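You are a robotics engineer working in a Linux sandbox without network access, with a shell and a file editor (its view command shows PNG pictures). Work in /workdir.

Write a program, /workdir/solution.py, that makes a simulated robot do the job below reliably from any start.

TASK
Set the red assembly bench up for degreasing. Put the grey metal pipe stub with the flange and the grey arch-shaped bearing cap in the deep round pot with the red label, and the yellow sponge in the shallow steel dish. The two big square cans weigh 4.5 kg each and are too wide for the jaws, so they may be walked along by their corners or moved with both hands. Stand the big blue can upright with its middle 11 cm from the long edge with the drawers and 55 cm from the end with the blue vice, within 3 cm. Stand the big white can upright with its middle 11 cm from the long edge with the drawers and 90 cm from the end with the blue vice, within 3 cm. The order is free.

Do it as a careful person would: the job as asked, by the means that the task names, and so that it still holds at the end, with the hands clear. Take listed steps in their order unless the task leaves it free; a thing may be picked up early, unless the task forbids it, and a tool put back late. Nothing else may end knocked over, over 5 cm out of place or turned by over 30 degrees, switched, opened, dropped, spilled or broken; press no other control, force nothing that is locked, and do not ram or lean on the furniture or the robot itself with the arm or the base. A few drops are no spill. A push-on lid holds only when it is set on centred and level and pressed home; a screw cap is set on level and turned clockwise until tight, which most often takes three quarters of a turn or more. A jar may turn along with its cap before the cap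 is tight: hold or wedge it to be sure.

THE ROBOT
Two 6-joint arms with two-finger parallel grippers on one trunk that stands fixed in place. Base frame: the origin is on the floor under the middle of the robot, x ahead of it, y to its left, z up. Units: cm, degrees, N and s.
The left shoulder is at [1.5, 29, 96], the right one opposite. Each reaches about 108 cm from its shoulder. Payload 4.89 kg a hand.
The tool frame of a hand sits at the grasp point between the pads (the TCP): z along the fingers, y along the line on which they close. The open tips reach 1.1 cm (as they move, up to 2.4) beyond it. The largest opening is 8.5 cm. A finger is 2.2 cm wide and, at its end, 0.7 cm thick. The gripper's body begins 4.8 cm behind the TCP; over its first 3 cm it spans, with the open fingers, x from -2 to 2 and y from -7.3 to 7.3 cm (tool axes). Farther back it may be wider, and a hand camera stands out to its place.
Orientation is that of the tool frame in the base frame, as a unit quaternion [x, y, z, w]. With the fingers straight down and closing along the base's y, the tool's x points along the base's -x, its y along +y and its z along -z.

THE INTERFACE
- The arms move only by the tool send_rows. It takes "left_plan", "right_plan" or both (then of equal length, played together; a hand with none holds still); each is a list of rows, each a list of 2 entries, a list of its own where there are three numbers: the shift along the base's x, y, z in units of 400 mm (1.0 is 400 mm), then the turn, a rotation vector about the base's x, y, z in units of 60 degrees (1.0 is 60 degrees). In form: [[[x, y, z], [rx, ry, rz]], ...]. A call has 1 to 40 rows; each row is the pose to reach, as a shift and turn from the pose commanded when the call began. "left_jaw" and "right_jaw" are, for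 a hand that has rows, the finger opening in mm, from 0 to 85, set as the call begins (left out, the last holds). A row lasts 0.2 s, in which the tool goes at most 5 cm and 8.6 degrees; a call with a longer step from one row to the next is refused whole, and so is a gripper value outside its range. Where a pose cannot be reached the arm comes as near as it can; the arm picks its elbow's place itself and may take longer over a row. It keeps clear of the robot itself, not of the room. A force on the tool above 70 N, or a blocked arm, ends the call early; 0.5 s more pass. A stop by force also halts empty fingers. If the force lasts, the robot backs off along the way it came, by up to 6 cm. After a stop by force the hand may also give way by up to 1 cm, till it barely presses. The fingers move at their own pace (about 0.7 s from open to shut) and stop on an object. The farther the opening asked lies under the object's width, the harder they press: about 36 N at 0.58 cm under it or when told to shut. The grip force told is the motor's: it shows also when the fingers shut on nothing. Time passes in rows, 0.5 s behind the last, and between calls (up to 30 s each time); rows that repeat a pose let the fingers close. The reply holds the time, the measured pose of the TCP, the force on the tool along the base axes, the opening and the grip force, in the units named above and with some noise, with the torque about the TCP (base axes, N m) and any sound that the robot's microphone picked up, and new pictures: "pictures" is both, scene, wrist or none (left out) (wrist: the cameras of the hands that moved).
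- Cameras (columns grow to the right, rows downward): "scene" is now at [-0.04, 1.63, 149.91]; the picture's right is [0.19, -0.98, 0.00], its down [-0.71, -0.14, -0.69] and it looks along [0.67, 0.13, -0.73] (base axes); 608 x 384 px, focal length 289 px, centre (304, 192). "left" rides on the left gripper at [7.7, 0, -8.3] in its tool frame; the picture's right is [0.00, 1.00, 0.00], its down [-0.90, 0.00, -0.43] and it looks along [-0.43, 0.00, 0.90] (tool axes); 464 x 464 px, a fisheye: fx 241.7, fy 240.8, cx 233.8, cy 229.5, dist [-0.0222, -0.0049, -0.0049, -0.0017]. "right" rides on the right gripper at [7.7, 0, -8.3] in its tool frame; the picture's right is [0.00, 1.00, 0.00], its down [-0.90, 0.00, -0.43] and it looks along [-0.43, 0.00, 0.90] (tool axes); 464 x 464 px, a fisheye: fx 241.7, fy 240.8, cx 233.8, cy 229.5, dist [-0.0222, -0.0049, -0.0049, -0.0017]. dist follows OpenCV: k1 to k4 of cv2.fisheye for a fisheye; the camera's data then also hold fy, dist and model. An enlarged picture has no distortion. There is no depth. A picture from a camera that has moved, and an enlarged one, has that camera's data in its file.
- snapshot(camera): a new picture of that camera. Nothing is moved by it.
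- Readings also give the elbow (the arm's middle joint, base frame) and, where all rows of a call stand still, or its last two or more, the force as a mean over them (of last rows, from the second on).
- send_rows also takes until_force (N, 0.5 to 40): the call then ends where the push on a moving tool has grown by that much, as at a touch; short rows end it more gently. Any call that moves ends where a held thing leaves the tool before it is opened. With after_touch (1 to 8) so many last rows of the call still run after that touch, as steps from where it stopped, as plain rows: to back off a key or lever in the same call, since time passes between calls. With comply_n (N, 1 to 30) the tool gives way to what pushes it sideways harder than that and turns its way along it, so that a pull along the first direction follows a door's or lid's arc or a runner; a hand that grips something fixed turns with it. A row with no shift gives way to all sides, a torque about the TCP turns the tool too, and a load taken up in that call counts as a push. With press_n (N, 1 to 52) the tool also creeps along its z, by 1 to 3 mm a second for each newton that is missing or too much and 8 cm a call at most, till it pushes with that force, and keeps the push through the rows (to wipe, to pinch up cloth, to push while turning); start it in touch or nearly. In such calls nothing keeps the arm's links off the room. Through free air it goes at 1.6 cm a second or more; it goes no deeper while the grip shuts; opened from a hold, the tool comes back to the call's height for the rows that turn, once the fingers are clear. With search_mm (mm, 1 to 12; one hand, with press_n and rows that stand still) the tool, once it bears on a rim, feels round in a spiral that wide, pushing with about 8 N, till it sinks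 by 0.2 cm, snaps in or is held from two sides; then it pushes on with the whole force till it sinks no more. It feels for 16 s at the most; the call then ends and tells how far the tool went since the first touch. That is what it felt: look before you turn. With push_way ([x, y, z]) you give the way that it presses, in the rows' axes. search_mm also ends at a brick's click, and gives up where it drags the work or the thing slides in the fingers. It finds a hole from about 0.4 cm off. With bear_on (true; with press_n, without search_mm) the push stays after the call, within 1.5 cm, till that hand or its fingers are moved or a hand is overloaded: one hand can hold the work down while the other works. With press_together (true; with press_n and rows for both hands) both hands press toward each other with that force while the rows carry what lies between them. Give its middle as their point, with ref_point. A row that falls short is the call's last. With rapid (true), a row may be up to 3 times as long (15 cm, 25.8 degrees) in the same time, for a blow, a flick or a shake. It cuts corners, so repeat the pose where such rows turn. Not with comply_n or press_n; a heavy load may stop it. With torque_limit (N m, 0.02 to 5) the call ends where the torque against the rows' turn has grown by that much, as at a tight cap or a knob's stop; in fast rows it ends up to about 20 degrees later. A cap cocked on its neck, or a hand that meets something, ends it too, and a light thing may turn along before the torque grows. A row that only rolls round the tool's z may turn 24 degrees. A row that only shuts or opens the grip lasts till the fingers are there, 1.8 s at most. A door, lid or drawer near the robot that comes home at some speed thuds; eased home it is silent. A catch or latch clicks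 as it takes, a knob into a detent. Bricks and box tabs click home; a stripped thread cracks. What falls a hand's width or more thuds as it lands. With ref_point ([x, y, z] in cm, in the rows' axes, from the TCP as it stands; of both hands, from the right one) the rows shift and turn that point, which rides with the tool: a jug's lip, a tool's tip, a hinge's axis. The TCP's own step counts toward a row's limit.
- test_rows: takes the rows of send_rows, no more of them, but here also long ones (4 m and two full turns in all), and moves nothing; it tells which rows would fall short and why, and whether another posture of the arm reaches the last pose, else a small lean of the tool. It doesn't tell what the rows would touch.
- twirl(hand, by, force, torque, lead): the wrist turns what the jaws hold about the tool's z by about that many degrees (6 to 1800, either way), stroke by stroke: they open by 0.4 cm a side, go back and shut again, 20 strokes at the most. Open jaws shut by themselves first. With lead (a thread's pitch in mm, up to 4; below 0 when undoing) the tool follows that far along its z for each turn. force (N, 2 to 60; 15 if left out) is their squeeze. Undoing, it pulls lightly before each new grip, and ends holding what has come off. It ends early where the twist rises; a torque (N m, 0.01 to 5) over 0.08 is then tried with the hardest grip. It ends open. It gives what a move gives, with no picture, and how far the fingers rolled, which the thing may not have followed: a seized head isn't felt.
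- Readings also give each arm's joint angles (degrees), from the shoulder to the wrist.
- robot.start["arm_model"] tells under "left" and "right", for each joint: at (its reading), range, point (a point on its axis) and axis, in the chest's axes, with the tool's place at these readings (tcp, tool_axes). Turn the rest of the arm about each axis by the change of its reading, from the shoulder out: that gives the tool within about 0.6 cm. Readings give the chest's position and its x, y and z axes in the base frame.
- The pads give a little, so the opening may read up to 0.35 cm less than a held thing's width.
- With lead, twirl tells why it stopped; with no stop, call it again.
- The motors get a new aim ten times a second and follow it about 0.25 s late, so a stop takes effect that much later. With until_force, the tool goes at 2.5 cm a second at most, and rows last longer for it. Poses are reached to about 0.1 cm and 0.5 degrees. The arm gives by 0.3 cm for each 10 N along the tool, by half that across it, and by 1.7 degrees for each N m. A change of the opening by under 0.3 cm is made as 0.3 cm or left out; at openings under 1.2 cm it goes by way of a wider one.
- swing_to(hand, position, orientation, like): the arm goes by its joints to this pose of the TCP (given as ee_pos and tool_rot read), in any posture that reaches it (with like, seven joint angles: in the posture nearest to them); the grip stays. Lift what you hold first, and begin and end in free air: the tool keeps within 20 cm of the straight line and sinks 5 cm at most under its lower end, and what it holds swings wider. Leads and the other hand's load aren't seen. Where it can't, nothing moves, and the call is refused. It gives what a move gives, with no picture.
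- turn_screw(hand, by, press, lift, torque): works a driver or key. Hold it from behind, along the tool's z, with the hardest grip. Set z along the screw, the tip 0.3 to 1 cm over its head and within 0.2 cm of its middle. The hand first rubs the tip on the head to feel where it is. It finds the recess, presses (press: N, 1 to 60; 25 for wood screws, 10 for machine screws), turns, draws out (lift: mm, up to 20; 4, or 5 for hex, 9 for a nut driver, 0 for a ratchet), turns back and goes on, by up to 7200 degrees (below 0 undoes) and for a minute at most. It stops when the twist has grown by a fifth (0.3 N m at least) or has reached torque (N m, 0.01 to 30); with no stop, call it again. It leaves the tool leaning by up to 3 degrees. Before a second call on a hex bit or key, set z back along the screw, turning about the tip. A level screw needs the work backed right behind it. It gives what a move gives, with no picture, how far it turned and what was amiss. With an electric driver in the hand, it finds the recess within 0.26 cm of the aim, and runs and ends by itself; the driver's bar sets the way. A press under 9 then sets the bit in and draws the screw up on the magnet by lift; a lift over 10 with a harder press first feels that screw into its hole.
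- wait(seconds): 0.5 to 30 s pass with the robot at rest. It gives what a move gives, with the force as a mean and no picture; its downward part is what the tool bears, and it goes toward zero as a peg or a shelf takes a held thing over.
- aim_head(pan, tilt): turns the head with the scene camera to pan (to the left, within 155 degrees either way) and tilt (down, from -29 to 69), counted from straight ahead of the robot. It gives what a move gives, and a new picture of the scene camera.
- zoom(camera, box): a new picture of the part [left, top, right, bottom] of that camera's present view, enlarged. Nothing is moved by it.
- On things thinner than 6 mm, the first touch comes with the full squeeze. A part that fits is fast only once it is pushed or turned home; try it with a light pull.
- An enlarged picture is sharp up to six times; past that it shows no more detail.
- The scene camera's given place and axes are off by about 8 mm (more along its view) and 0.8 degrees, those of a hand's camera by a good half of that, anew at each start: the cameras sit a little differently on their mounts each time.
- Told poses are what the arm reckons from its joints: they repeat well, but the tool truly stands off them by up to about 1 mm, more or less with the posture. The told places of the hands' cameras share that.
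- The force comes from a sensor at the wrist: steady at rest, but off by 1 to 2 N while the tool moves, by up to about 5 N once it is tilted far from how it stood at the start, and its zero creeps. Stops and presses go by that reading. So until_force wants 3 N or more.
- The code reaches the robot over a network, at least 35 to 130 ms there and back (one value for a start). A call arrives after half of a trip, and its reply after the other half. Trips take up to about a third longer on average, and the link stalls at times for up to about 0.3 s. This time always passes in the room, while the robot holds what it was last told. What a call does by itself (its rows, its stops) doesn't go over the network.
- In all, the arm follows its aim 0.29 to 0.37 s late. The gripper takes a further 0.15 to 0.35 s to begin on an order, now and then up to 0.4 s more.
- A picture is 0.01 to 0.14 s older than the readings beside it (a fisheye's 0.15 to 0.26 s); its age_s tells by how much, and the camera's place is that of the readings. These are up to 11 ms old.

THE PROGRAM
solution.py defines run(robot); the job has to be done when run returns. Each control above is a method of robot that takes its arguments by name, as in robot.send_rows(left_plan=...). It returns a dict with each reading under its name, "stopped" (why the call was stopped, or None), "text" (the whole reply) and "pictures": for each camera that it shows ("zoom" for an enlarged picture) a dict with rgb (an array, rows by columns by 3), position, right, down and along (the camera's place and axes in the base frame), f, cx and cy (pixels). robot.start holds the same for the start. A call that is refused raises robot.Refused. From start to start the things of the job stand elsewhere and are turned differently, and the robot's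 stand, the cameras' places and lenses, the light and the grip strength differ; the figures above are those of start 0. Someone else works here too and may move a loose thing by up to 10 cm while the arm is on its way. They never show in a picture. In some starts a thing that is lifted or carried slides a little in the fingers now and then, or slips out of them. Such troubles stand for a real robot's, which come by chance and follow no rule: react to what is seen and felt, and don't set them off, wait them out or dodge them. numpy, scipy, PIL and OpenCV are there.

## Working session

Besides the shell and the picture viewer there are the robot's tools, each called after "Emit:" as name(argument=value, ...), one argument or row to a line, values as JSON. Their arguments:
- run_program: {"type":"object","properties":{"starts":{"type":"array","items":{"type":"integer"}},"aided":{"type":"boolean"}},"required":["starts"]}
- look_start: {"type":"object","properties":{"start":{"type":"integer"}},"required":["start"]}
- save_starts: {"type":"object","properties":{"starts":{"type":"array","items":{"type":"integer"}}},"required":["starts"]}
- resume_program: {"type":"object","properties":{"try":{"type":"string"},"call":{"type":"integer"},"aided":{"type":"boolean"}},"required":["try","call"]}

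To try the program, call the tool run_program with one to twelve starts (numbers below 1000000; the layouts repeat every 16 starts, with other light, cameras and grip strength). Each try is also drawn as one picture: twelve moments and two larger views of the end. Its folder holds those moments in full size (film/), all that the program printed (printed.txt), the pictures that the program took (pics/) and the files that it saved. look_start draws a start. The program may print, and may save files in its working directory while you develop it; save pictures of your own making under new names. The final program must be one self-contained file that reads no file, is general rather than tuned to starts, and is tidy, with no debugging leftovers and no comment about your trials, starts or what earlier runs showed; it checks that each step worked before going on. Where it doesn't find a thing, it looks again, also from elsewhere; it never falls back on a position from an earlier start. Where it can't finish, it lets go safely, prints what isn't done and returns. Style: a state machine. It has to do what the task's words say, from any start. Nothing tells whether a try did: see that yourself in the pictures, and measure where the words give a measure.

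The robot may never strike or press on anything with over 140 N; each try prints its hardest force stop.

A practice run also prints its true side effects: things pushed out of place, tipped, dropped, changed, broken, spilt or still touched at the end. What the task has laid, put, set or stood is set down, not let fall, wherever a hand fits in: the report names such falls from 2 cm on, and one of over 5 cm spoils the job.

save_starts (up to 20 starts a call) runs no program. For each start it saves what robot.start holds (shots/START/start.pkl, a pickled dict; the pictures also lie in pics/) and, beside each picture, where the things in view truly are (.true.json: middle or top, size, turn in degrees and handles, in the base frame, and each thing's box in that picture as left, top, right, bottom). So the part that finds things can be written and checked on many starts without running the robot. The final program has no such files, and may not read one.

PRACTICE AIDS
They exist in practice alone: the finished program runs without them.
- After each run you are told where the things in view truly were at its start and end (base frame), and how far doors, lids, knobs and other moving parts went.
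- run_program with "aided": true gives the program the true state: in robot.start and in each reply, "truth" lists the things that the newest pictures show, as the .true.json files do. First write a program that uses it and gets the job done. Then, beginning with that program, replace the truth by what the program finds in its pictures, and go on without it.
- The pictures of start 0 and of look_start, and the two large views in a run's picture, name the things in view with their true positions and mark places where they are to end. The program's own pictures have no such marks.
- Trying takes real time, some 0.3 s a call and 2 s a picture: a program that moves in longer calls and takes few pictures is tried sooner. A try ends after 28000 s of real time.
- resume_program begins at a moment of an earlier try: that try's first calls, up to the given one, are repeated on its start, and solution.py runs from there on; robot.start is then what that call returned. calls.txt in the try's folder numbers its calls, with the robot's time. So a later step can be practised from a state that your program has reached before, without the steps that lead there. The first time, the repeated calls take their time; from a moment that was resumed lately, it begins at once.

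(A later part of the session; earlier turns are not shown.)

View /workdir/pics/a.png

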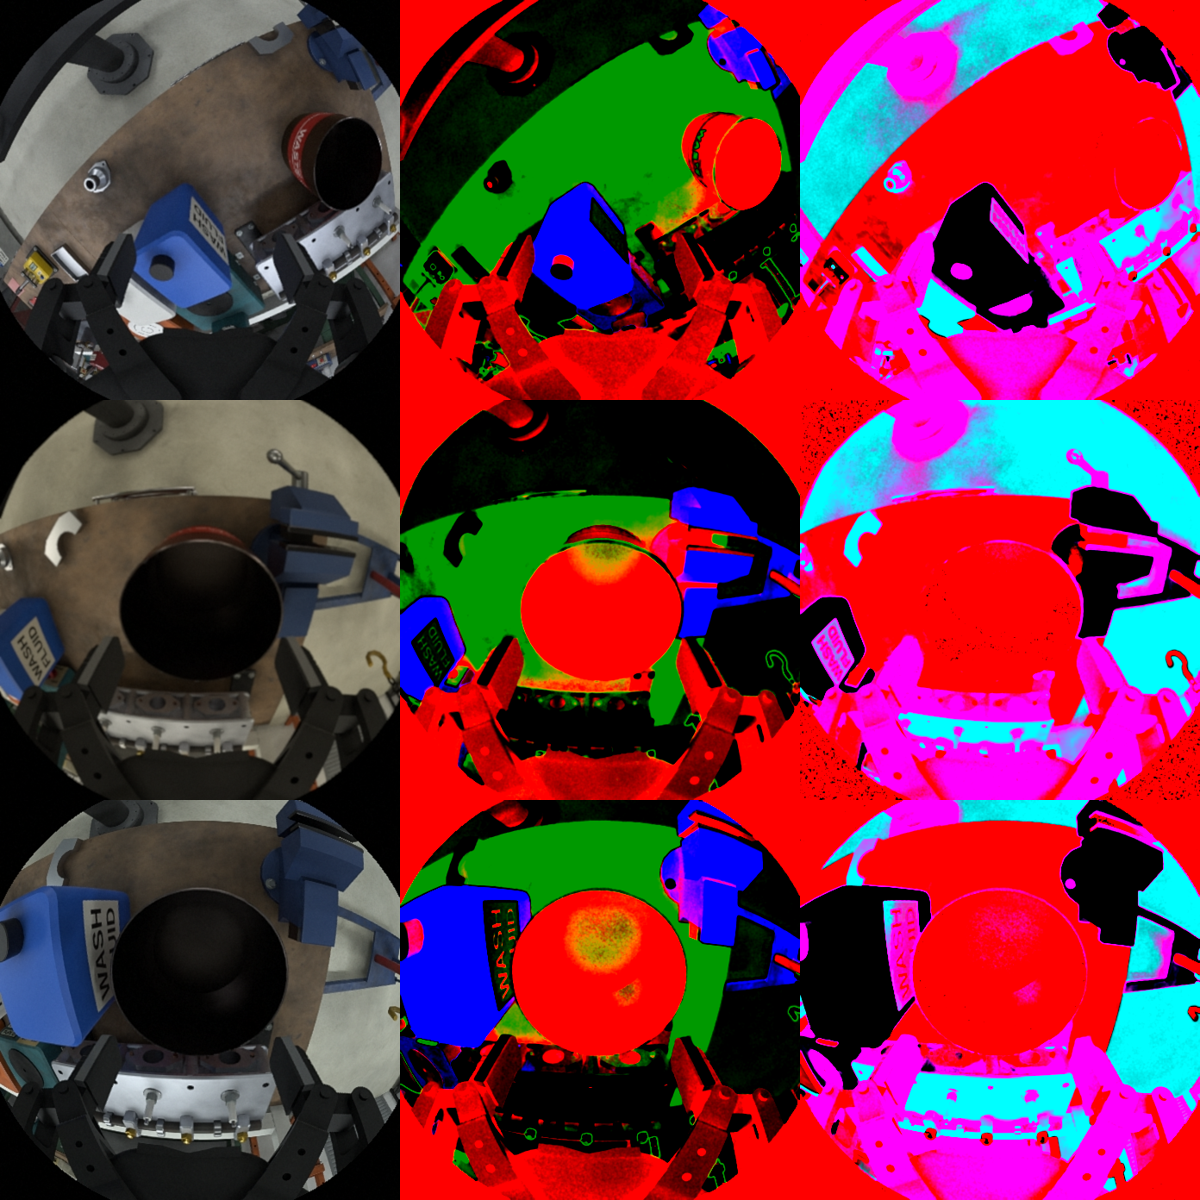

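```bash
cd /workdir && ls -la . src runs | head -100 && wc -l src/*.py && cat src/a_base.py src/b_kin.py src/c_body.py
```

```text
.:
total 84
drwxr-xr-x  7 agent agent  4096 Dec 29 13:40 .
drwxr-xr-x 22 root  root   4096 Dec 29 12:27 ..
-rw-r--r--  1 agent agent   963 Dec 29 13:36 benchgt.py
-rw-r--r--  1 agent agent  1473 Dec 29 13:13 cam.py
-rw-r--r--  1 agent agent  2840 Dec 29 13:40 dev.py
-rw-r--r--  1 agent agent  2239 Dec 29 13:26 exp.py
-rw-r--r--  1 agent agent  2284 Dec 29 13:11 lib0.py
-rw-r--r--  1 agent agent   644 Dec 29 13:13 mont.py
drwxr-xr-x  2 agent agent  4096 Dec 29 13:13 pics
drwxr-xr-x 24 agent agent  4096 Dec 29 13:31 runs
drwxr-xr-x 18 agent agent  4096 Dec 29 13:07 shots
-rw-r--r--  1 agent agent 10531 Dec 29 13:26 solution.py
drwxr-xr-x  2 agent agent  4096 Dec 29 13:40 src
drwxr-xr-x  3 agent agent  4096 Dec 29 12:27 start0
-rw-r--r--  1 agent agent   522 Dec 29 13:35 t1.py
-rw-r--r--  1 agent agent   619 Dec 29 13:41 t2.py
-rw-r--r--  1 agent agent   888 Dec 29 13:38 t3.py
-rw-r--r--  1 agent agent   752 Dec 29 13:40 t4.py
-rw-r--r--  1 agent agent   666 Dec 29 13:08 tab.py

runs:
total 96
drwxr-xr-x 24 agent agent 4096 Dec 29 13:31 .
drwxr-xr-x  7 agent agent 4096 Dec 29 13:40 ..
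drwxr-xr-x  3 agent agent 4096 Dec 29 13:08 002_start4
drwxr-xr-x  3 agent agent 4096 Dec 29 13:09 003_start14
drwxr-xr-x  3 agent agent 4096 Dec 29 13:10 004_start12
drwxr-xr-x  4 agent agent 4096 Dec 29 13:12 005_start0
drwxr-xr-x  4 agent agent 4096 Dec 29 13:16 006_start0
drwxr-xr-x  4 agent agent 4096 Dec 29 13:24 007_start0
drwxr-xr-x  4 agent agent 4096 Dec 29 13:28 008_start0
drwxr-xr-x  4 agent agent 4096 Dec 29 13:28 008_start1
drwxr-xr-x  4 agent agent 4096 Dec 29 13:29 008_start2
drwxr-xr-x  4 agent agent 4096 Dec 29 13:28 008_start3
drwxr-xr-x  4 agent agent 4096 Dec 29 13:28 008_start4
drwxr-xr-x  4 agent agent 4096 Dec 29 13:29 008_start5
drwxr-xr-x  4 agent agent 4096 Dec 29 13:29 008_start6
drwxr-xr-x  4 agent agent 4096 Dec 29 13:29 008_start7
drwxr-xr-x  4 agent agent 4096 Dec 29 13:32 009_start24
drwxr-xr-x  4 agent agent 4096 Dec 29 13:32 009_start25
drwxr-xr-x  4 agent agent 4096 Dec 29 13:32 009_start26
drwxr-xr-x  4 agent agent 4096 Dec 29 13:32 009_start27
drwxr-xr-x  4 agent agent 4096 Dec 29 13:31 009_start28
drwxr-xr-x  4 agent agent 4096 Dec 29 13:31 009_start29
drwxr-xr-x  4 agent agent 4096 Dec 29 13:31 009_start30
drwxr-xr-x  4 agent agent 4096 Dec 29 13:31 009_start31

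src:
total 48
drwxr-xr-x 2 agent agent  4096 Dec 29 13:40 .
drwxr-xr-x 7 agent agent  4096 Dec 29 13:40 ..
-rw-r--r-- 1 agent agent  2802 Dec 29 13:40 a_base.py
-rw-r--r-- 1 agent agent  3244 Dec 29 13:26 b_kin.py
-rw-r--r-- 1 agent agent  1528 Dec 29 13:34 c_body.py
-rw-r--r-- 1 agent agent  4529 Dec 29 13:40 d_world.py
-rw-r--r-- 1 agent agent 11605 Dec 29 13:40 e_view.py
-rw-r--r-- 1 agent agent  5148 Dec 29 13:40 f_find.py
   95 src/a_base.py
   67 src/b_kin.py
   27 src/c_body.py
  110 src/d_world.py
  229 src/e_view.py
  101 src/f_find.py
  629 total
import heapq
import itertools
from dataclasses import dataclass, replace
from functools import cached_property

import cv2
import numpy as np
from scipy.optimize import least_squares, minimize
from scipy.spatial.transform import Rotation

# Units are cm, degrees and N; places are in the robot's base frame.
HANDS = ("left", "right")
UP = np.array([0.0, 0.0, 1.0])
TOP = 88.0                                   # height of the bench top


# ---------------------------------------------------------------- geometry

def turn(vector):
    """Rotation matrix of a rotation vector in degrees."""
    return cv2.Rodrigues(np.radians(np.asarray(vector, float)))[0]


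def spin(angle):
    """Rotation about the vertical."""
    c, s = np.cos(np.radians(angle)), np.sin(np.radians(angle))
    return np.array([[c, -s, 0.0], [s, c, 0.0], [0.0, 0.0, 1.0]])


def turn_between(first, second):
    """Rotation vector, in degrees, that takes one orientation to another."""
    return Rotation.from_matrix(second @ first.T).as_rotvec(degrees=True)


def wrap(angle, period=360.0):
    return (angle + period / 2) % period - period / 2


def bearing(vector):
    return np.degrees(np.arctan2(vector[1], vector[0]))


def length(vector):
    return float(np.linalg.norm(vector))


def pointing(yaw, pitch=0.0, roll=0.0):
    """Fingers down, camera behind them as seen along yaw; pitch swings the tips forward."""
    return spin(yaw) @ turn([roll, 0, 0]) @ turn([0, -pitch, 0]) @ np.diag([-1.0, 1.0, -1.0])


@dataclass(frozen=True)
class Pose:
    """A frame: its origin and its axes as columns."""
    p: np.ndarray
    R: np.ndarray

    @staticmethod
    def flat(x, y, yaw, z=TOP):
        return Pose(np.array([x, y, z], float), spin(yaw))

    @property
    def yaw(self):
        return bearing(self.R[:, 0])

    def __matmul__(self, other):
        return Pose(self.p + self.R @ other.p, self.R @ other.R)

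    def inverse(self):
        return Pose(-self.R.T @ self.p, self.R.T)

    def place(self, points):
        return np.asarray(points, float) @ self.R.T + self.p

    def local(self, points):
        return (np.asarray(points, float) - self.p) @ self.R

    def shifted(self, shift):
        return Pose(self.p + shift, self.R)

    def raised(self, height):
        return self.shifted(height * UP)

    def turned(self, rotation):
        return Pose(self.p, rotation @ self.R)


def densify(poses, step=4.5, angle=8.0):
    """The poses after the first, with others in between so that no step is too long."""
    out = []
    for a, b in zip(poses, poses[1:]):
        w = turn_between(a.R, b.R)
        n = int(max(1, np.ceil(length(b.p - a.p) / step), np.ceil(length(w) / angle)))
        out += [Pose(a.p + (b.p - a.p) * k / n, turn(w * k / n) @ a.R) for k in range(1, n + 1)]
    return out


# ---------------------------------------------------------------- the arms' shape

UPPER_ARM, FOREARM, WRIST_OFFSET, WRIST_LINK, HAND_LENGTH = 42.5, 39.2, 13.3, 10.0, 24.2
SIDE = {"left": 1.0, "right": -1.0}
ARM_BASE = {hand: np.array([6.0, 42.0 * side, 96.0]) for hand, side in SIDE.items()}
MOST_ROLL = 170.0


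def tip_reach(opening):
    """How far the finger tips stand beyond the TCP."""
    return float(np.interp(opening, [2.5, 4.0, 6.0, 7.0, 8.5], [2.45, 2.3, 1.97, 1.7, 1.17]))


class Posture:
    """Elbow-up inverse kinematics of one arm for a list of tool poses."""

    def __init__(self, hand, poses):
        self.p = np.array([pose.p for pose in poses])
        self.R = np.array([pose.R for pose in poses])
        side, base, z = SIDE[hand], ARM_BASE[hand], self.R[:, :, 2]
        wrist = self.p - HAND_LENGTH * z
        rel = wrist - base
        radius = np.hypot(rel[:, 0], rel[:, 1])
        heading = np.arctan2(rel[:, 1], rel[:, 0]) + side * np.arcsin(
            np.minimum(1, WRIST_OFFSET / radius))
        out = np.stack([np.cos(heading), np.sin(heading), 0 * heading], 1)
        across = np.cross(UP, out)
        link = np.cross(z, across)
        upright = np.linalg.norm(link, axis=1)
        link /= upright[:, None] + 1e-9
        knuckle = wrist - WRIST_LINK * link
        r, h = ((knuckle - base) * out).sum(1), (knuckle - base)[:, 2]
        span = np.hypot(r, h)
        lift = np.arctan2(h, r) + np.arccos(np.clip(
            (span ** 2 + UPPER_ARM ** 2 - FOREARM ** 2) / (2 * span * UPPER_ARM), -1, 1))
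        elbow = base + UPPER_ARM * (np.cos(lift)[:, None] * out + np.sin(lift)[:, None] * UP)
        x = self.R[:, :, 0]
        self.roll = np.degrees(np.arctan2((np.cross(link, x) * z).sum(1), -(link * x).sum(1)))
        self.slack = UPPER_ARM + FOREARM - span
        self.fits = ((self.slack > 1.0) & (span > 22) & (r > 2) & (radius > WRIST_OFFSET + 8)
                     & (upright > 0.4) & (np.abs(self.roll) < MOST_ROLL))
        inward = -side * WRIST_OFFSET * across
        self.links = [(base + inward, elbow + inward, 6.0, 7), (elbow + inward, elbow, 6.5, 3),
                      (elbow, knuckle - inward, 4.5, 9),
                      (knuckle - 1.2 * inward, knuckle + 0.2 * inward, 4.6, 5),
                      (knuckle, wrist + 2.5 * link, 4.4, 4), (wrist - 2.5 * z, wrist + 4 * z, 4.4, 3)]

    def reachable(self):
        """Whether the arm can run through all the poses without passing a joint's end."""
        return bool(self.fits.all() and (np.abs(np.diff(self.roll)) < 90).all())

    def arm_balls(self):
        """Balls (x, y, z, radius) that fill the links, for each pose."""
        balls = []
        for a, b, radius, count in self.links:
            for t in np.linspace(0, 1, count):
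                centre = a + (b - a) * t
                balls.append(np.column_stack([centre, np.full(len(centre), radius)]))
        return np.stack(balls, 1)

    def carried(self, balls):
        """Balls given in the tool frame, placed at each pose."""
        centres = np.einsum("nij,kj->nki", self.R, balls[:, :3]) + self.p[:, None]
        radii = np.broadcast_to(balls[:, 3:], centres.shape[:2] + (1,))
        return np.concatenate([centres, radii], 2)


def string_of_balls(first, last, radius, count):
    return [[*point, radius] for point in np.linspace(first, last, count)]


def hand_balls(opening):
    """Balls (x, y, z, radius) in the tool frame that fill the hand and its camera."""
    tip, half = tip_reach(opening), opening / 2
    swing = np.radians(np.interp(opening, [0, 3.5, 6, 8.5], [46, 29, 16, 0]))
    knuckle = (3.06 + 3.15 * np.cos(swing) + 0.38 * np.sin(swing),
               -8.35 + 3.15 * np.sin(swing) - 0.38 * np.cos(swing))
    finger = []
    for x in (-0.7, 0.7):
        finger += string_of_balls((x, half + 0.38, tip - 0.4), (x, half + 0.4, tip - 1.8), 0.4, 3)
        finger += string_of_balls((x, half + 0.55, tip - 2.5), (x, half + 0.9, tip - 4.3), 0.6, 3)
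        finger += string_of_balls((x, half + 2.5, tip - 5.15), (x, *knuckle), 0.62, 5)
        finger += string_of_balls((x, half + 0.7, tip - 5.0), (x, 1.3, -7.7), 1.1, 4)
    finger = np.array(finger)
    body = [[0, y, -6.8, 2.0] for y in (-1.8, 0, 1.8)]
    body += [[2.9 * np.cos(a), 2.9 * np.sin(a), -8.9, 1.0] for a in np.arange(12) * np.pi / 6]
    body += string_of_balls((0, 0, -11.2), (0, 0, -19), 4.0, 5)
    plug = [[-4.55, y, z, 0.75] for y in (-1.0, 1.0) for z in (-9.1, -10.6, -12.1)]
    camera = [[x, y, z, 0.7] for y in (-0.55, 0.55)
              for x, z in ((8.95, -11.0), (7.95, -11.6), (7.4, -10.1), (8.35, -9.45))]
    camera += string_of_balls((7.0, 0, -11.6), (4.5, 0, -12.6), 0.9, 3)
    return np.vstack([finger, finger * [1, -1, 1, 1], body, plug, camera])
```

```bash
cd /workdir && cat src/d_world.py src/e_view.py
```

```text
# ---------------------------------------------------------------- the things and the room

@dataclass(frozen=True)
class Block:
    """An upright box with rounded corners; a disc where the rounding is half its width."""
    pose: Pose
    size: tuple
    rounding: float = 0.0

    def outline(self, height=0.0, grown=0.0):
        angles = np.radians(np.arange(7.5, 360, 15))
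        ring = np.column_stack([np.cos(angles), np.sin(angles)])
        points = (np.sign(ring) * (np.array(self.size[:2]) / 2 - self.rounding)
                  + ring * (self.rounding + grown))
        return self.pose.place(np.column_stack([points, np.full(len(points), height)]))

    def side_distance(self, points):
        q = np.abs(self.pose.local(points)[..., :2]) - np.array(self.size[:2]) / 2 + self.rounding
        return (np.linalg.norm(q.clip(0), axis=-1) + np.minimum(q.max(-1), 0)) - self.rounding

    def distance(self, points):
        side, over = self.side_distance(points), points[..., 2] - self.pose.p[2] - self.size[2]
        return np.hypot(side.clip(0), over.clip(0)) + np.minimum(np.maximum(side, over), 0)


# The bench's fittings, as keep-out boxes: cm from the drawer edge, cm from the vice end, height,
# and the rounding of the corners.
FITTINGS = {
    "vice foot": (4.5, 17.5, 3.5, 16.5, 2.5, 6.5),
    "vice jaws": (1.5, 12.5, 4.5, 15.5, 13.5, 0),
    "vice anvil": (12, 21, 6.5, 13.5, 10.5, 0),
    "vice handle": (-6, 2, 3, 16, 15, 0),
    "cylinder head": (41, 62, 13, 55, 14.5, 0),
    "spark plugs": (43.5, 62, 17, 52, 20.5, 0),
    "head's left foot": (37.5, 42, 12, 18, 1.5, 0),
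    "head's right foot": (37.5, 42, 50, 56, 1.5, 0),
    "vacuum tester": (40.5, 66, 62, 84, 11, 0),
    "vacuum switch": (38.5, 41, 65, 69, 7.5, 0),
    "vacuum clamp": (45, 66, 67, 80, 52, 0),
    "heater": (39.5, 60, 91, 110, 12, 0),
    "heater knobs": (37.7, 40, 92.5, 106, 8.5, 0),
    "packer": (42, 66, 116, 131, 46, 0),
    "torque tester's plate": (5, 19, 122, 140, 1.5, 0),
    "torque tester": (6, 18, 124, 140, 7.5, 0),
    "torque wrench": (6, 18, 129, 185, 13, 0),
    "far end's tools": (23, 66, 129.5, 200, 3, 0),
    "far end's jig": (42, 66, 131, 200, 35, 0),
}
SURROUNDINGS = {"back of the bench": (62, 90, -10, 200, 55, 0), "crane": (5, 90, -90, -17, 120, 0)}


def fitting_blocks(bench, table):
    return [Block(bench @ Pose.flat((u0 + u1) / 2, -(v0 + v1) / 2, 0, 0), (u1 - u0, v1 - v0, h), r)
            for u0, u1, v0, v1, h, r in table.values()]


def rounded(long, wide, rounding, x=0.0):
    return Block(Pose.flat(x, 0, 0), (long, wide, 0), rounding).outline()[:, :2]


@dataclass(frozen=True)
class Patch:
    """An outline of a thing, and the colour that fills it at each of some heights."""
    outline: np.ndarray
    colours: tuple
    weight: float = 1.0


@dataclass(frozen=True)
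class Kind:
    """What a thing looks like; period is the turn after which it looks the same."""
    size: tuple
    rounding: float
    period: int
    patches: tuple


CAN_CAP = np.array([-4.3, 0.0, 21.0])        # the foot of a can's screw cap, in the can's frame
POT_FLOOR, POT_INSIDE = 0.7, 8.6
ARCH = np.array([(-5.5, 2.6), (-5.5, -1.5), (-2.9, -2.6), (2.9, -2.6), (5.5, -1.5), (5.5, 2.6)]
                + [(2.9 * np.cos(a), 2.6 - 2.9 * np.sin(a)) for a in np.linspace(0, np.pi, 11)])
FLANGE = np.array([(4.8, 0), (2.4, 2.85), (0, 3.4), (-2.4, 2.85),
                   (-4.8, 0), (-2.4, -2.85), (0, -3.4), (2.4, -2.85)])


def can_kind(colour):
    return Kind((17, 13, 23.5), 1.5, 360, (
        Patch(rounded(17, 13, 1.5), ((colour, 20.3), ("not_wood", 0.8)), 0.5),
        Patch(rounded(4, 4, 2, CAN_CAP[0]), (("screw_cap", 23.4), ("screw_cap", 21.3)), 0.5)))


KINDS = {
    "blue can": can_kind("blue"),
    "white can": can_kind("white"),
    "pot": Kind((18, 18, 17), 9, 0, (Patch(rounded(18, 18, 9), (("pot", 17), ("pot", 5))),)),
    "sponge": Kind((9, 6, 3.2), 0.5, 180,
                   (Patch(rounded(9, 6, 0.5), (("sponge", 3.0), ("sponge", 0.5))),)),
    "dish": Kind((14, 10, 2.5), 0, 180, (Patch(rounded(14, 10, 0), (("grey", 2.4),)),)),
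    "bearing cap": Kind((11, 5.2, 2.2), 0.3, 360, (Patch(ARCH, (("grey", 2.2),)),)),
    "pipe stub": Kind((9.6, 6.8, 6), 3.4, 180, (Patch(FLANGE, (("grey", 0.8),)),)),
}
CANS = ("blue can", "white can")
CAN_GOALS = {"blue can": (11.0, -55.0, 0.0), "white can": (11.0, -90.0, 0.0)}
HOMES = {"bearing cap": "pot", "pipe stub": "pot", "sponge": "dish"}


def block_of(name, pose):
    return Block(pose, KINDS[name].size, KINDS[name].rounding)


# ---------------------------------------------------------------- pictures

class View:
    """One picture with its camera, whose mounting error can be corrected afterwards."""

    def __init__(self, name, picture, body=()):
        self.name, self.rgb, self.body = name, picture["rgb"], np.reshape(body, (-1, 4))
        u, _, v = np.linalg.svd(np.array([picture["right"], picture["down"], picture["along"]]).T)
        self.told = self.pose = Pose(np.array(picture["position"], float), u @ v)
        self.focal = np.array([picture["f"], picture.get("fy", picture["f"])])
        self.centre = np.array([picture["cx"], picture["cy"]])
        self.dist = picture.get("dist")

    def correct(self, error):
        """Apply a mounting error: a shift in cm and a turn in degrees, in the camera's axes."""
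        self.pose = self.told @ Pose(error[:3], turn(error[3:]))
        return self

    def project(self, points):
        q = self.pose.local(points)
        if self.dist is None:
            return q[..., :2] / np.maximum(q[..., 2:], 1e-3) * self.focal + self.centre
        radius = np.hypot(q[..., 0], q[..., 1]) + 1e-9
        angle = np.minimum(np.arctan2(radius, q[..., 2]), 1.5)
        bent = angle * np.polyval([*self.dist[::-1], 1.0], angle ** 2)
        return q[..., :2] * (bent / radius)[..., None] * self.focal + self.centre

    def sample(self, image, points):
        """Values of an image of this view at a 2-D array of places; zero outside it."""
        uv = np.clip(self.project(points), -9, 9999).astype(np.float32)
        return cv2.remap(image, uv[..., 0], uv[..., 1], cv2.INTER_LINEAR)

    def blot(self, mask, points):
        """Clear the part of a mask that the hull of some places covers."""
        if (self.pose.local(points)[:, 2] > 0).any():
            outline = cv2.convexHull(np.clip(self.project(points), -3000, 3000).astype(np.int32))
            cv2.fillConvexPoly(mask, outline, 0)

    def blot_block(self, mask, block, grown=0.3):
        ring = np.array([block.outline(z, grown) for z in (0, block.size[2] / 2, block.size[2])])
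        self.blot(mask, np.vstack([*ring, *(ring + np.roll(ring, 1, 1)) / 2]))

    @cached_property
    def unhidden(self):
        """Mask of the pixels that show the room and not the robot or the lens's dark rim."""
        rows, columns = np.indices(self.rgb.shape[:2])
        mask = np.ones(rows.shape, np.uint8)
        if self.dist is not None:
            mask[np.hypot(columns - self.centre[0], rows - self.centre[1]) > 243] = 0
        angles = np.arange(10) * np.pi / 5
        for ball in self.body:
            sight = ball[:3] - self.pose.p
            radius = ball[3] + 0.35
            if sight @ self.pose.R[:, 2] > 0.5 and length(sight) > 1.3 * radius:
                a, b = np.linalg.svd(sight[None])[2][1:]
                self.blot(mask, ball[:3] + radius * (np.outer(np.cos(angles), a)
                                                     + np.outer(np.sin(angles), b)))
        return mask


def ramp(values, low, high):
    return np.clip((values - low) / (high - low), 0, 1).astype(np.float32)


def log_colours(rgb):
    """Red over green, blue over green and brightness, as logarithms."""
    logs = np.log(cv2.GaussianBlur(rgb.astype(np.float32), (0, 0), 0.7) + 4)
    return np.dstack([logs[..., 0] - logs[..., 1], logs[..., 2] - logs[..., 1], logs[..., 1]])


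def wood_colour(views):
    """The bench top's colour as one camera renders it: the warmest of the common dull colours."""
    pixels = np.vstack([log_colours(view.rgb)[view.unhidden > 0][::3] for view in views])
    red, blue, light = pixels.T
    pixels = pixels[(np.abs(red + blue) < 0.25) & (np.abs(red - blue - 0.3) < 0.45) & (light > 3.7)]
    warmth = pixels[:, 0] - pixels[:, 1]
    mode = np.percentile(warmth, 90)
    for _ in range(10):
        mode = np.median(warmth[np.abs(warmth - mode) < 0.1])
    return np.median(pixels[np.abs(warmth - mode) < 0.1], 0)


class Colours:
    """Soft masks of a view's colours, judged against the bench top's brown."""

    def __init__(self, view, wood):
        red, blue, light = np.moveaxis(log_colours(view.rgb) - wood.astype(np.float32), 2, 0)
        warm, green = 1 + (red - blue) / 0.33, -(red + blue) / 2      # grey is 0, 0; wood is 1, 0
        dull, lit = ramp(np.abs(green), 0.2, 0.1), ramp(light, -1.5, -1.0)
        self.light = light
        self.wood = ramp(warm, 0.3, 0.7) * ramp(warm, 2.0, 1.6) * dull * lit
        self.grey = ramp(warm, 0.7, 0.3) * ramp(warm, -1.0, -0.5) * dull * lit
        self.white = self.grey * ramp(light, 0.25, 0.55)
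        self.blue = ramp(warm, -0.6, -1.2) * ramp(green, 0.2, 0.1) * lit
        self.not_wood = 1 - self.wood
        self.sponge = ramp(green, 0.15, 0.33) * ramp(blue, 0.15, 0.0) * lit
        self.black = ramp(light, -0.8, -1.3)
        self.pot = np.maximum(ramp(light, -0.6, -1.1), ramp(green, -0.2, -0.4))
        self.screw_cap = ramp(warm, -0.9, -0.5) * ramp(light, 0.55, 0.3)


def lattice(frame, xs, ys, height=0.0):
    """Places on a level grid of a frame; rows run along its x, columns along its y."""
    x, y = np.meshgrid(xs, ys, indexing="ij")
    return frame.place(np.dstack([x, y, np.full(x.shape, height)]))


# ---------------------------------------------------------------- the bench and the cameras
# The bench frame has its origin at the top's corner between the drawer edge and the vice end,
# x into the bench, and y along the drawer edge out beyond the vice end.

def rough_bench(views):
    """The bench frame to a few cm: where the wood begins, seen from the robot, and where it ends."""
    axis = np.arange(-160.0, 160.0)
    places = lattice(Pose.flat(0, 0, 0), axis, axis)
    wood, seen = np.zeros(places.shape[:2], np.float32), np.zeros(places.shape[:2], np.float32)
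    for view in views:
        shown = view.sample(view.unhidden, places) * (np.hypot(*places[..., :2].T).T < 150)
        wood += shown * (view.sample(view.colours.wood, places) > 0.7)
        seen += shown
    wood, seen = wood / np.maximum(seen, 1), np.minimum(seen, 1)
    best = (0.0, None)
    for yaw in range(-90, 91):
        warp = cv2.getRotationMatrix2D((160, 160), -yaw, 1.0)
        w, s = (cv2.warpAffine(image, warp, (320, 320))[160:] for image in (wood, seen))
        total = np.cumsum(w.sum(1))
        step = (total[16:] - total[8:-8]) - 2 * (total[8:-8] - total[:-16])
        front = int(step.argmax()) + 9
        if step.max() > best[0]:
            end = int(np.cumsum((w - 0.12 * s)[front:front + 25].sum(0)).argmax()) - 160
            best = (step.max(), Pose.flat(0, 0, yaw) @ Pose.flat(front, end, 0, 0))
    return best[1] if best[0] > 150 else None


def grain_matches(first, second, bench):
    """Pairs of places where two views put the same patch of the top's grain."""
    res, half, reach = 0.25, 12, 10
    places = lattice(bench, np.arange(-3, 42, res), np.arange(-135, 3, res))
    grains, masks = [], []
    for view in (first, second):
        steep = (view.pose.p[2] - TOP) / np.linalg.norm(places - view.pose.p, axis=2) > 0.62
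        bare = view.sample(cv2.GaussianBlur(view.colours.wood, (0, 0), 2), places) > 0.8
        mask = (bare & steep & (view.sample(view.unhidden, places) > 0)).astype(np.float32)
        light = view.sample(view.colours.light, places) * mask
        smooth = [cv2.GaussianBlur(light, (0, 0), s) / (cv2.GaussianBlur(mask, (0, 0), s) + 1e-4)
                  for s in (1.0, 5.0)]
        grains.append((smooth[0] - smooth[1]) * mask)
        masks.append(cv2.blur(mask, (2 * half + 1, 2 * half + 1)))
    pairs, wide = [], half + reach
    for i, j in itertools.product(*(range(wide, n - wide, half) for n in places.shape[:2])):
        if min(masks[0][i, j], masks[1][i, j]) < 0.93:
            continue
        fit = cv2.matchTemplate(grains[1][i - wide:i + wide + 1, j - wide:j + wide + 1],
                                grains[0][i - half:i + half + 1, j - half:j + half + 1],
                                cv2.TM_CCOEFF_NORMED)
        a, b = np.unravel_index(fit.argmax(), fit.shape)
        if fit[a, b] > 0.6 and 0 < min(a, b) and max(a, b) < 2 * reach:
            shift = [k - reach + (c[0] - c[2]) / (2 * (c[0] - 2 * c[1] + c[2]) - 1e-9)
                     for k, c in ((a, fit[a - 1:a + 2, b]), (b, fit[a, b - 1:b + 2]))]
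            pairs.append((places[i, j], places[i, j] + bench.R[:, :2] @ shift * res))
    return np.reshape(pairs, (-1, 2, 3))


def mounting_errors(views, bench):
    """Each hand camera's mounting error, such that all views agree on the top's grain."""
    sights = []
    for first, second in itertools.combinations(views, 2):
        pairs = grain_matches(first, second, bench)
        if len(pairs):
            sights.append([(view, view.pose.local(pairs[:, k]))
                           for k, view in enumerate((first, second))])

    def on_top(view, rays, errors):
        error = errors.reshape(2, 6)[HANDS.index(view.name)]
        pose = view.told @ Pose(error[:3], turn(error[3:]))
        rays = rays @ pose.R.T
        return pose.p[:2] + rays[:, :2] * (TOP - pose.p[2]) / rays[:, 2:]

    def residuals(errors):
        gaps = [(on_top(*a, errors) - on_top(*b, errors)).ravel() / 0.12 for a, b in sights]
        return np.concatenate(gaps + [errors / 0.4])

    errors = least_squares(residuals, np.zeros(12), loss="soft_l1").x
    errors = least_squares(residuals, errors, loss="cauchy").x
    return dict(zip(HANDS, errors.reshape(2, 6)))


def outline_points(view, bench, axis, reach):
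    """Places where the wood ends at the drawer edge (axis 0) or at the vice end (axis 1)."""
    outward = (-1, 1)[axis]
    if bench.local(view.pose.p)[axis] * outward > -2:
        return np.zeros((0, 3))                    # from outside, the top's side blurs its edge
    across = np.arange(-reach - 1.5, reach + 1.5, 0.1) * outward
    if axis == 0:
        places = lattice(bench, across, np.arange(-140.0, -15.0)).swapaxes(0, 1).copy()
    else:
        places = lattice(bench, np.arange(2.0, 60.0), across)
    wood, light, shown = (view.sample(image, places) for image in
                          (view.colours.wood, view.colours.light, view.unhidden))
    points = []
    for row in np.flatnonzero(shown.all(1)):
        step = np.convolve(wood[row], np.repeat([-1, 1], 15) / 15, "valid")
        k = int(step.argmax()) + 15
        rise = np.diff(np.exp(light[row, k - 6:k + 7])).clip(0) ** 2
        near = length(places[row, k] - view.pose.p) < 85
        if step.max() > 0.7 and near and light[row, k + 8] > light[row, k - 8] + 0.15:
            offset = np.average(np.arange(12) - 5.5, weights=rise + 1e-9)
            points.append(places[row, k] + offset * (places[row, 1] - places[row, 0]))
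    return np.reshape(points, (-1, 3))


def exact_bench(views, bench):
    """The bench frame fitted to its two edges, and whether both were seen well."""
    for reach in (7.0, 2.0):
        edges = [bench.local(np.vstack([outline_points(view, bench, axis, reach) for view in views]))
                 for axis in (0, 1)]

        def gaps(x, edges=edges):
            frame = Pose.flat(*x, 0)
            return [frame.local(points)[:, axis] for axis, points in enumerate(edges)]

        x = [np.median(points[:, axis]) if len(points) else 0 for axis, points in enumerate(edges)]
        x = least_squares(lambda x: np.concatenate(gaps(x) + [1e-3 * x]), x + [0],
                          loss="soft_l1", f_scale=0.2).x
        bench = bench @ Pose.flat(*x, 0)
    front, end = (int((np.abs(gap) < 0.5).sum()) for gap in gaps(x))
    return bench, front >= 40 and end >= 10
```

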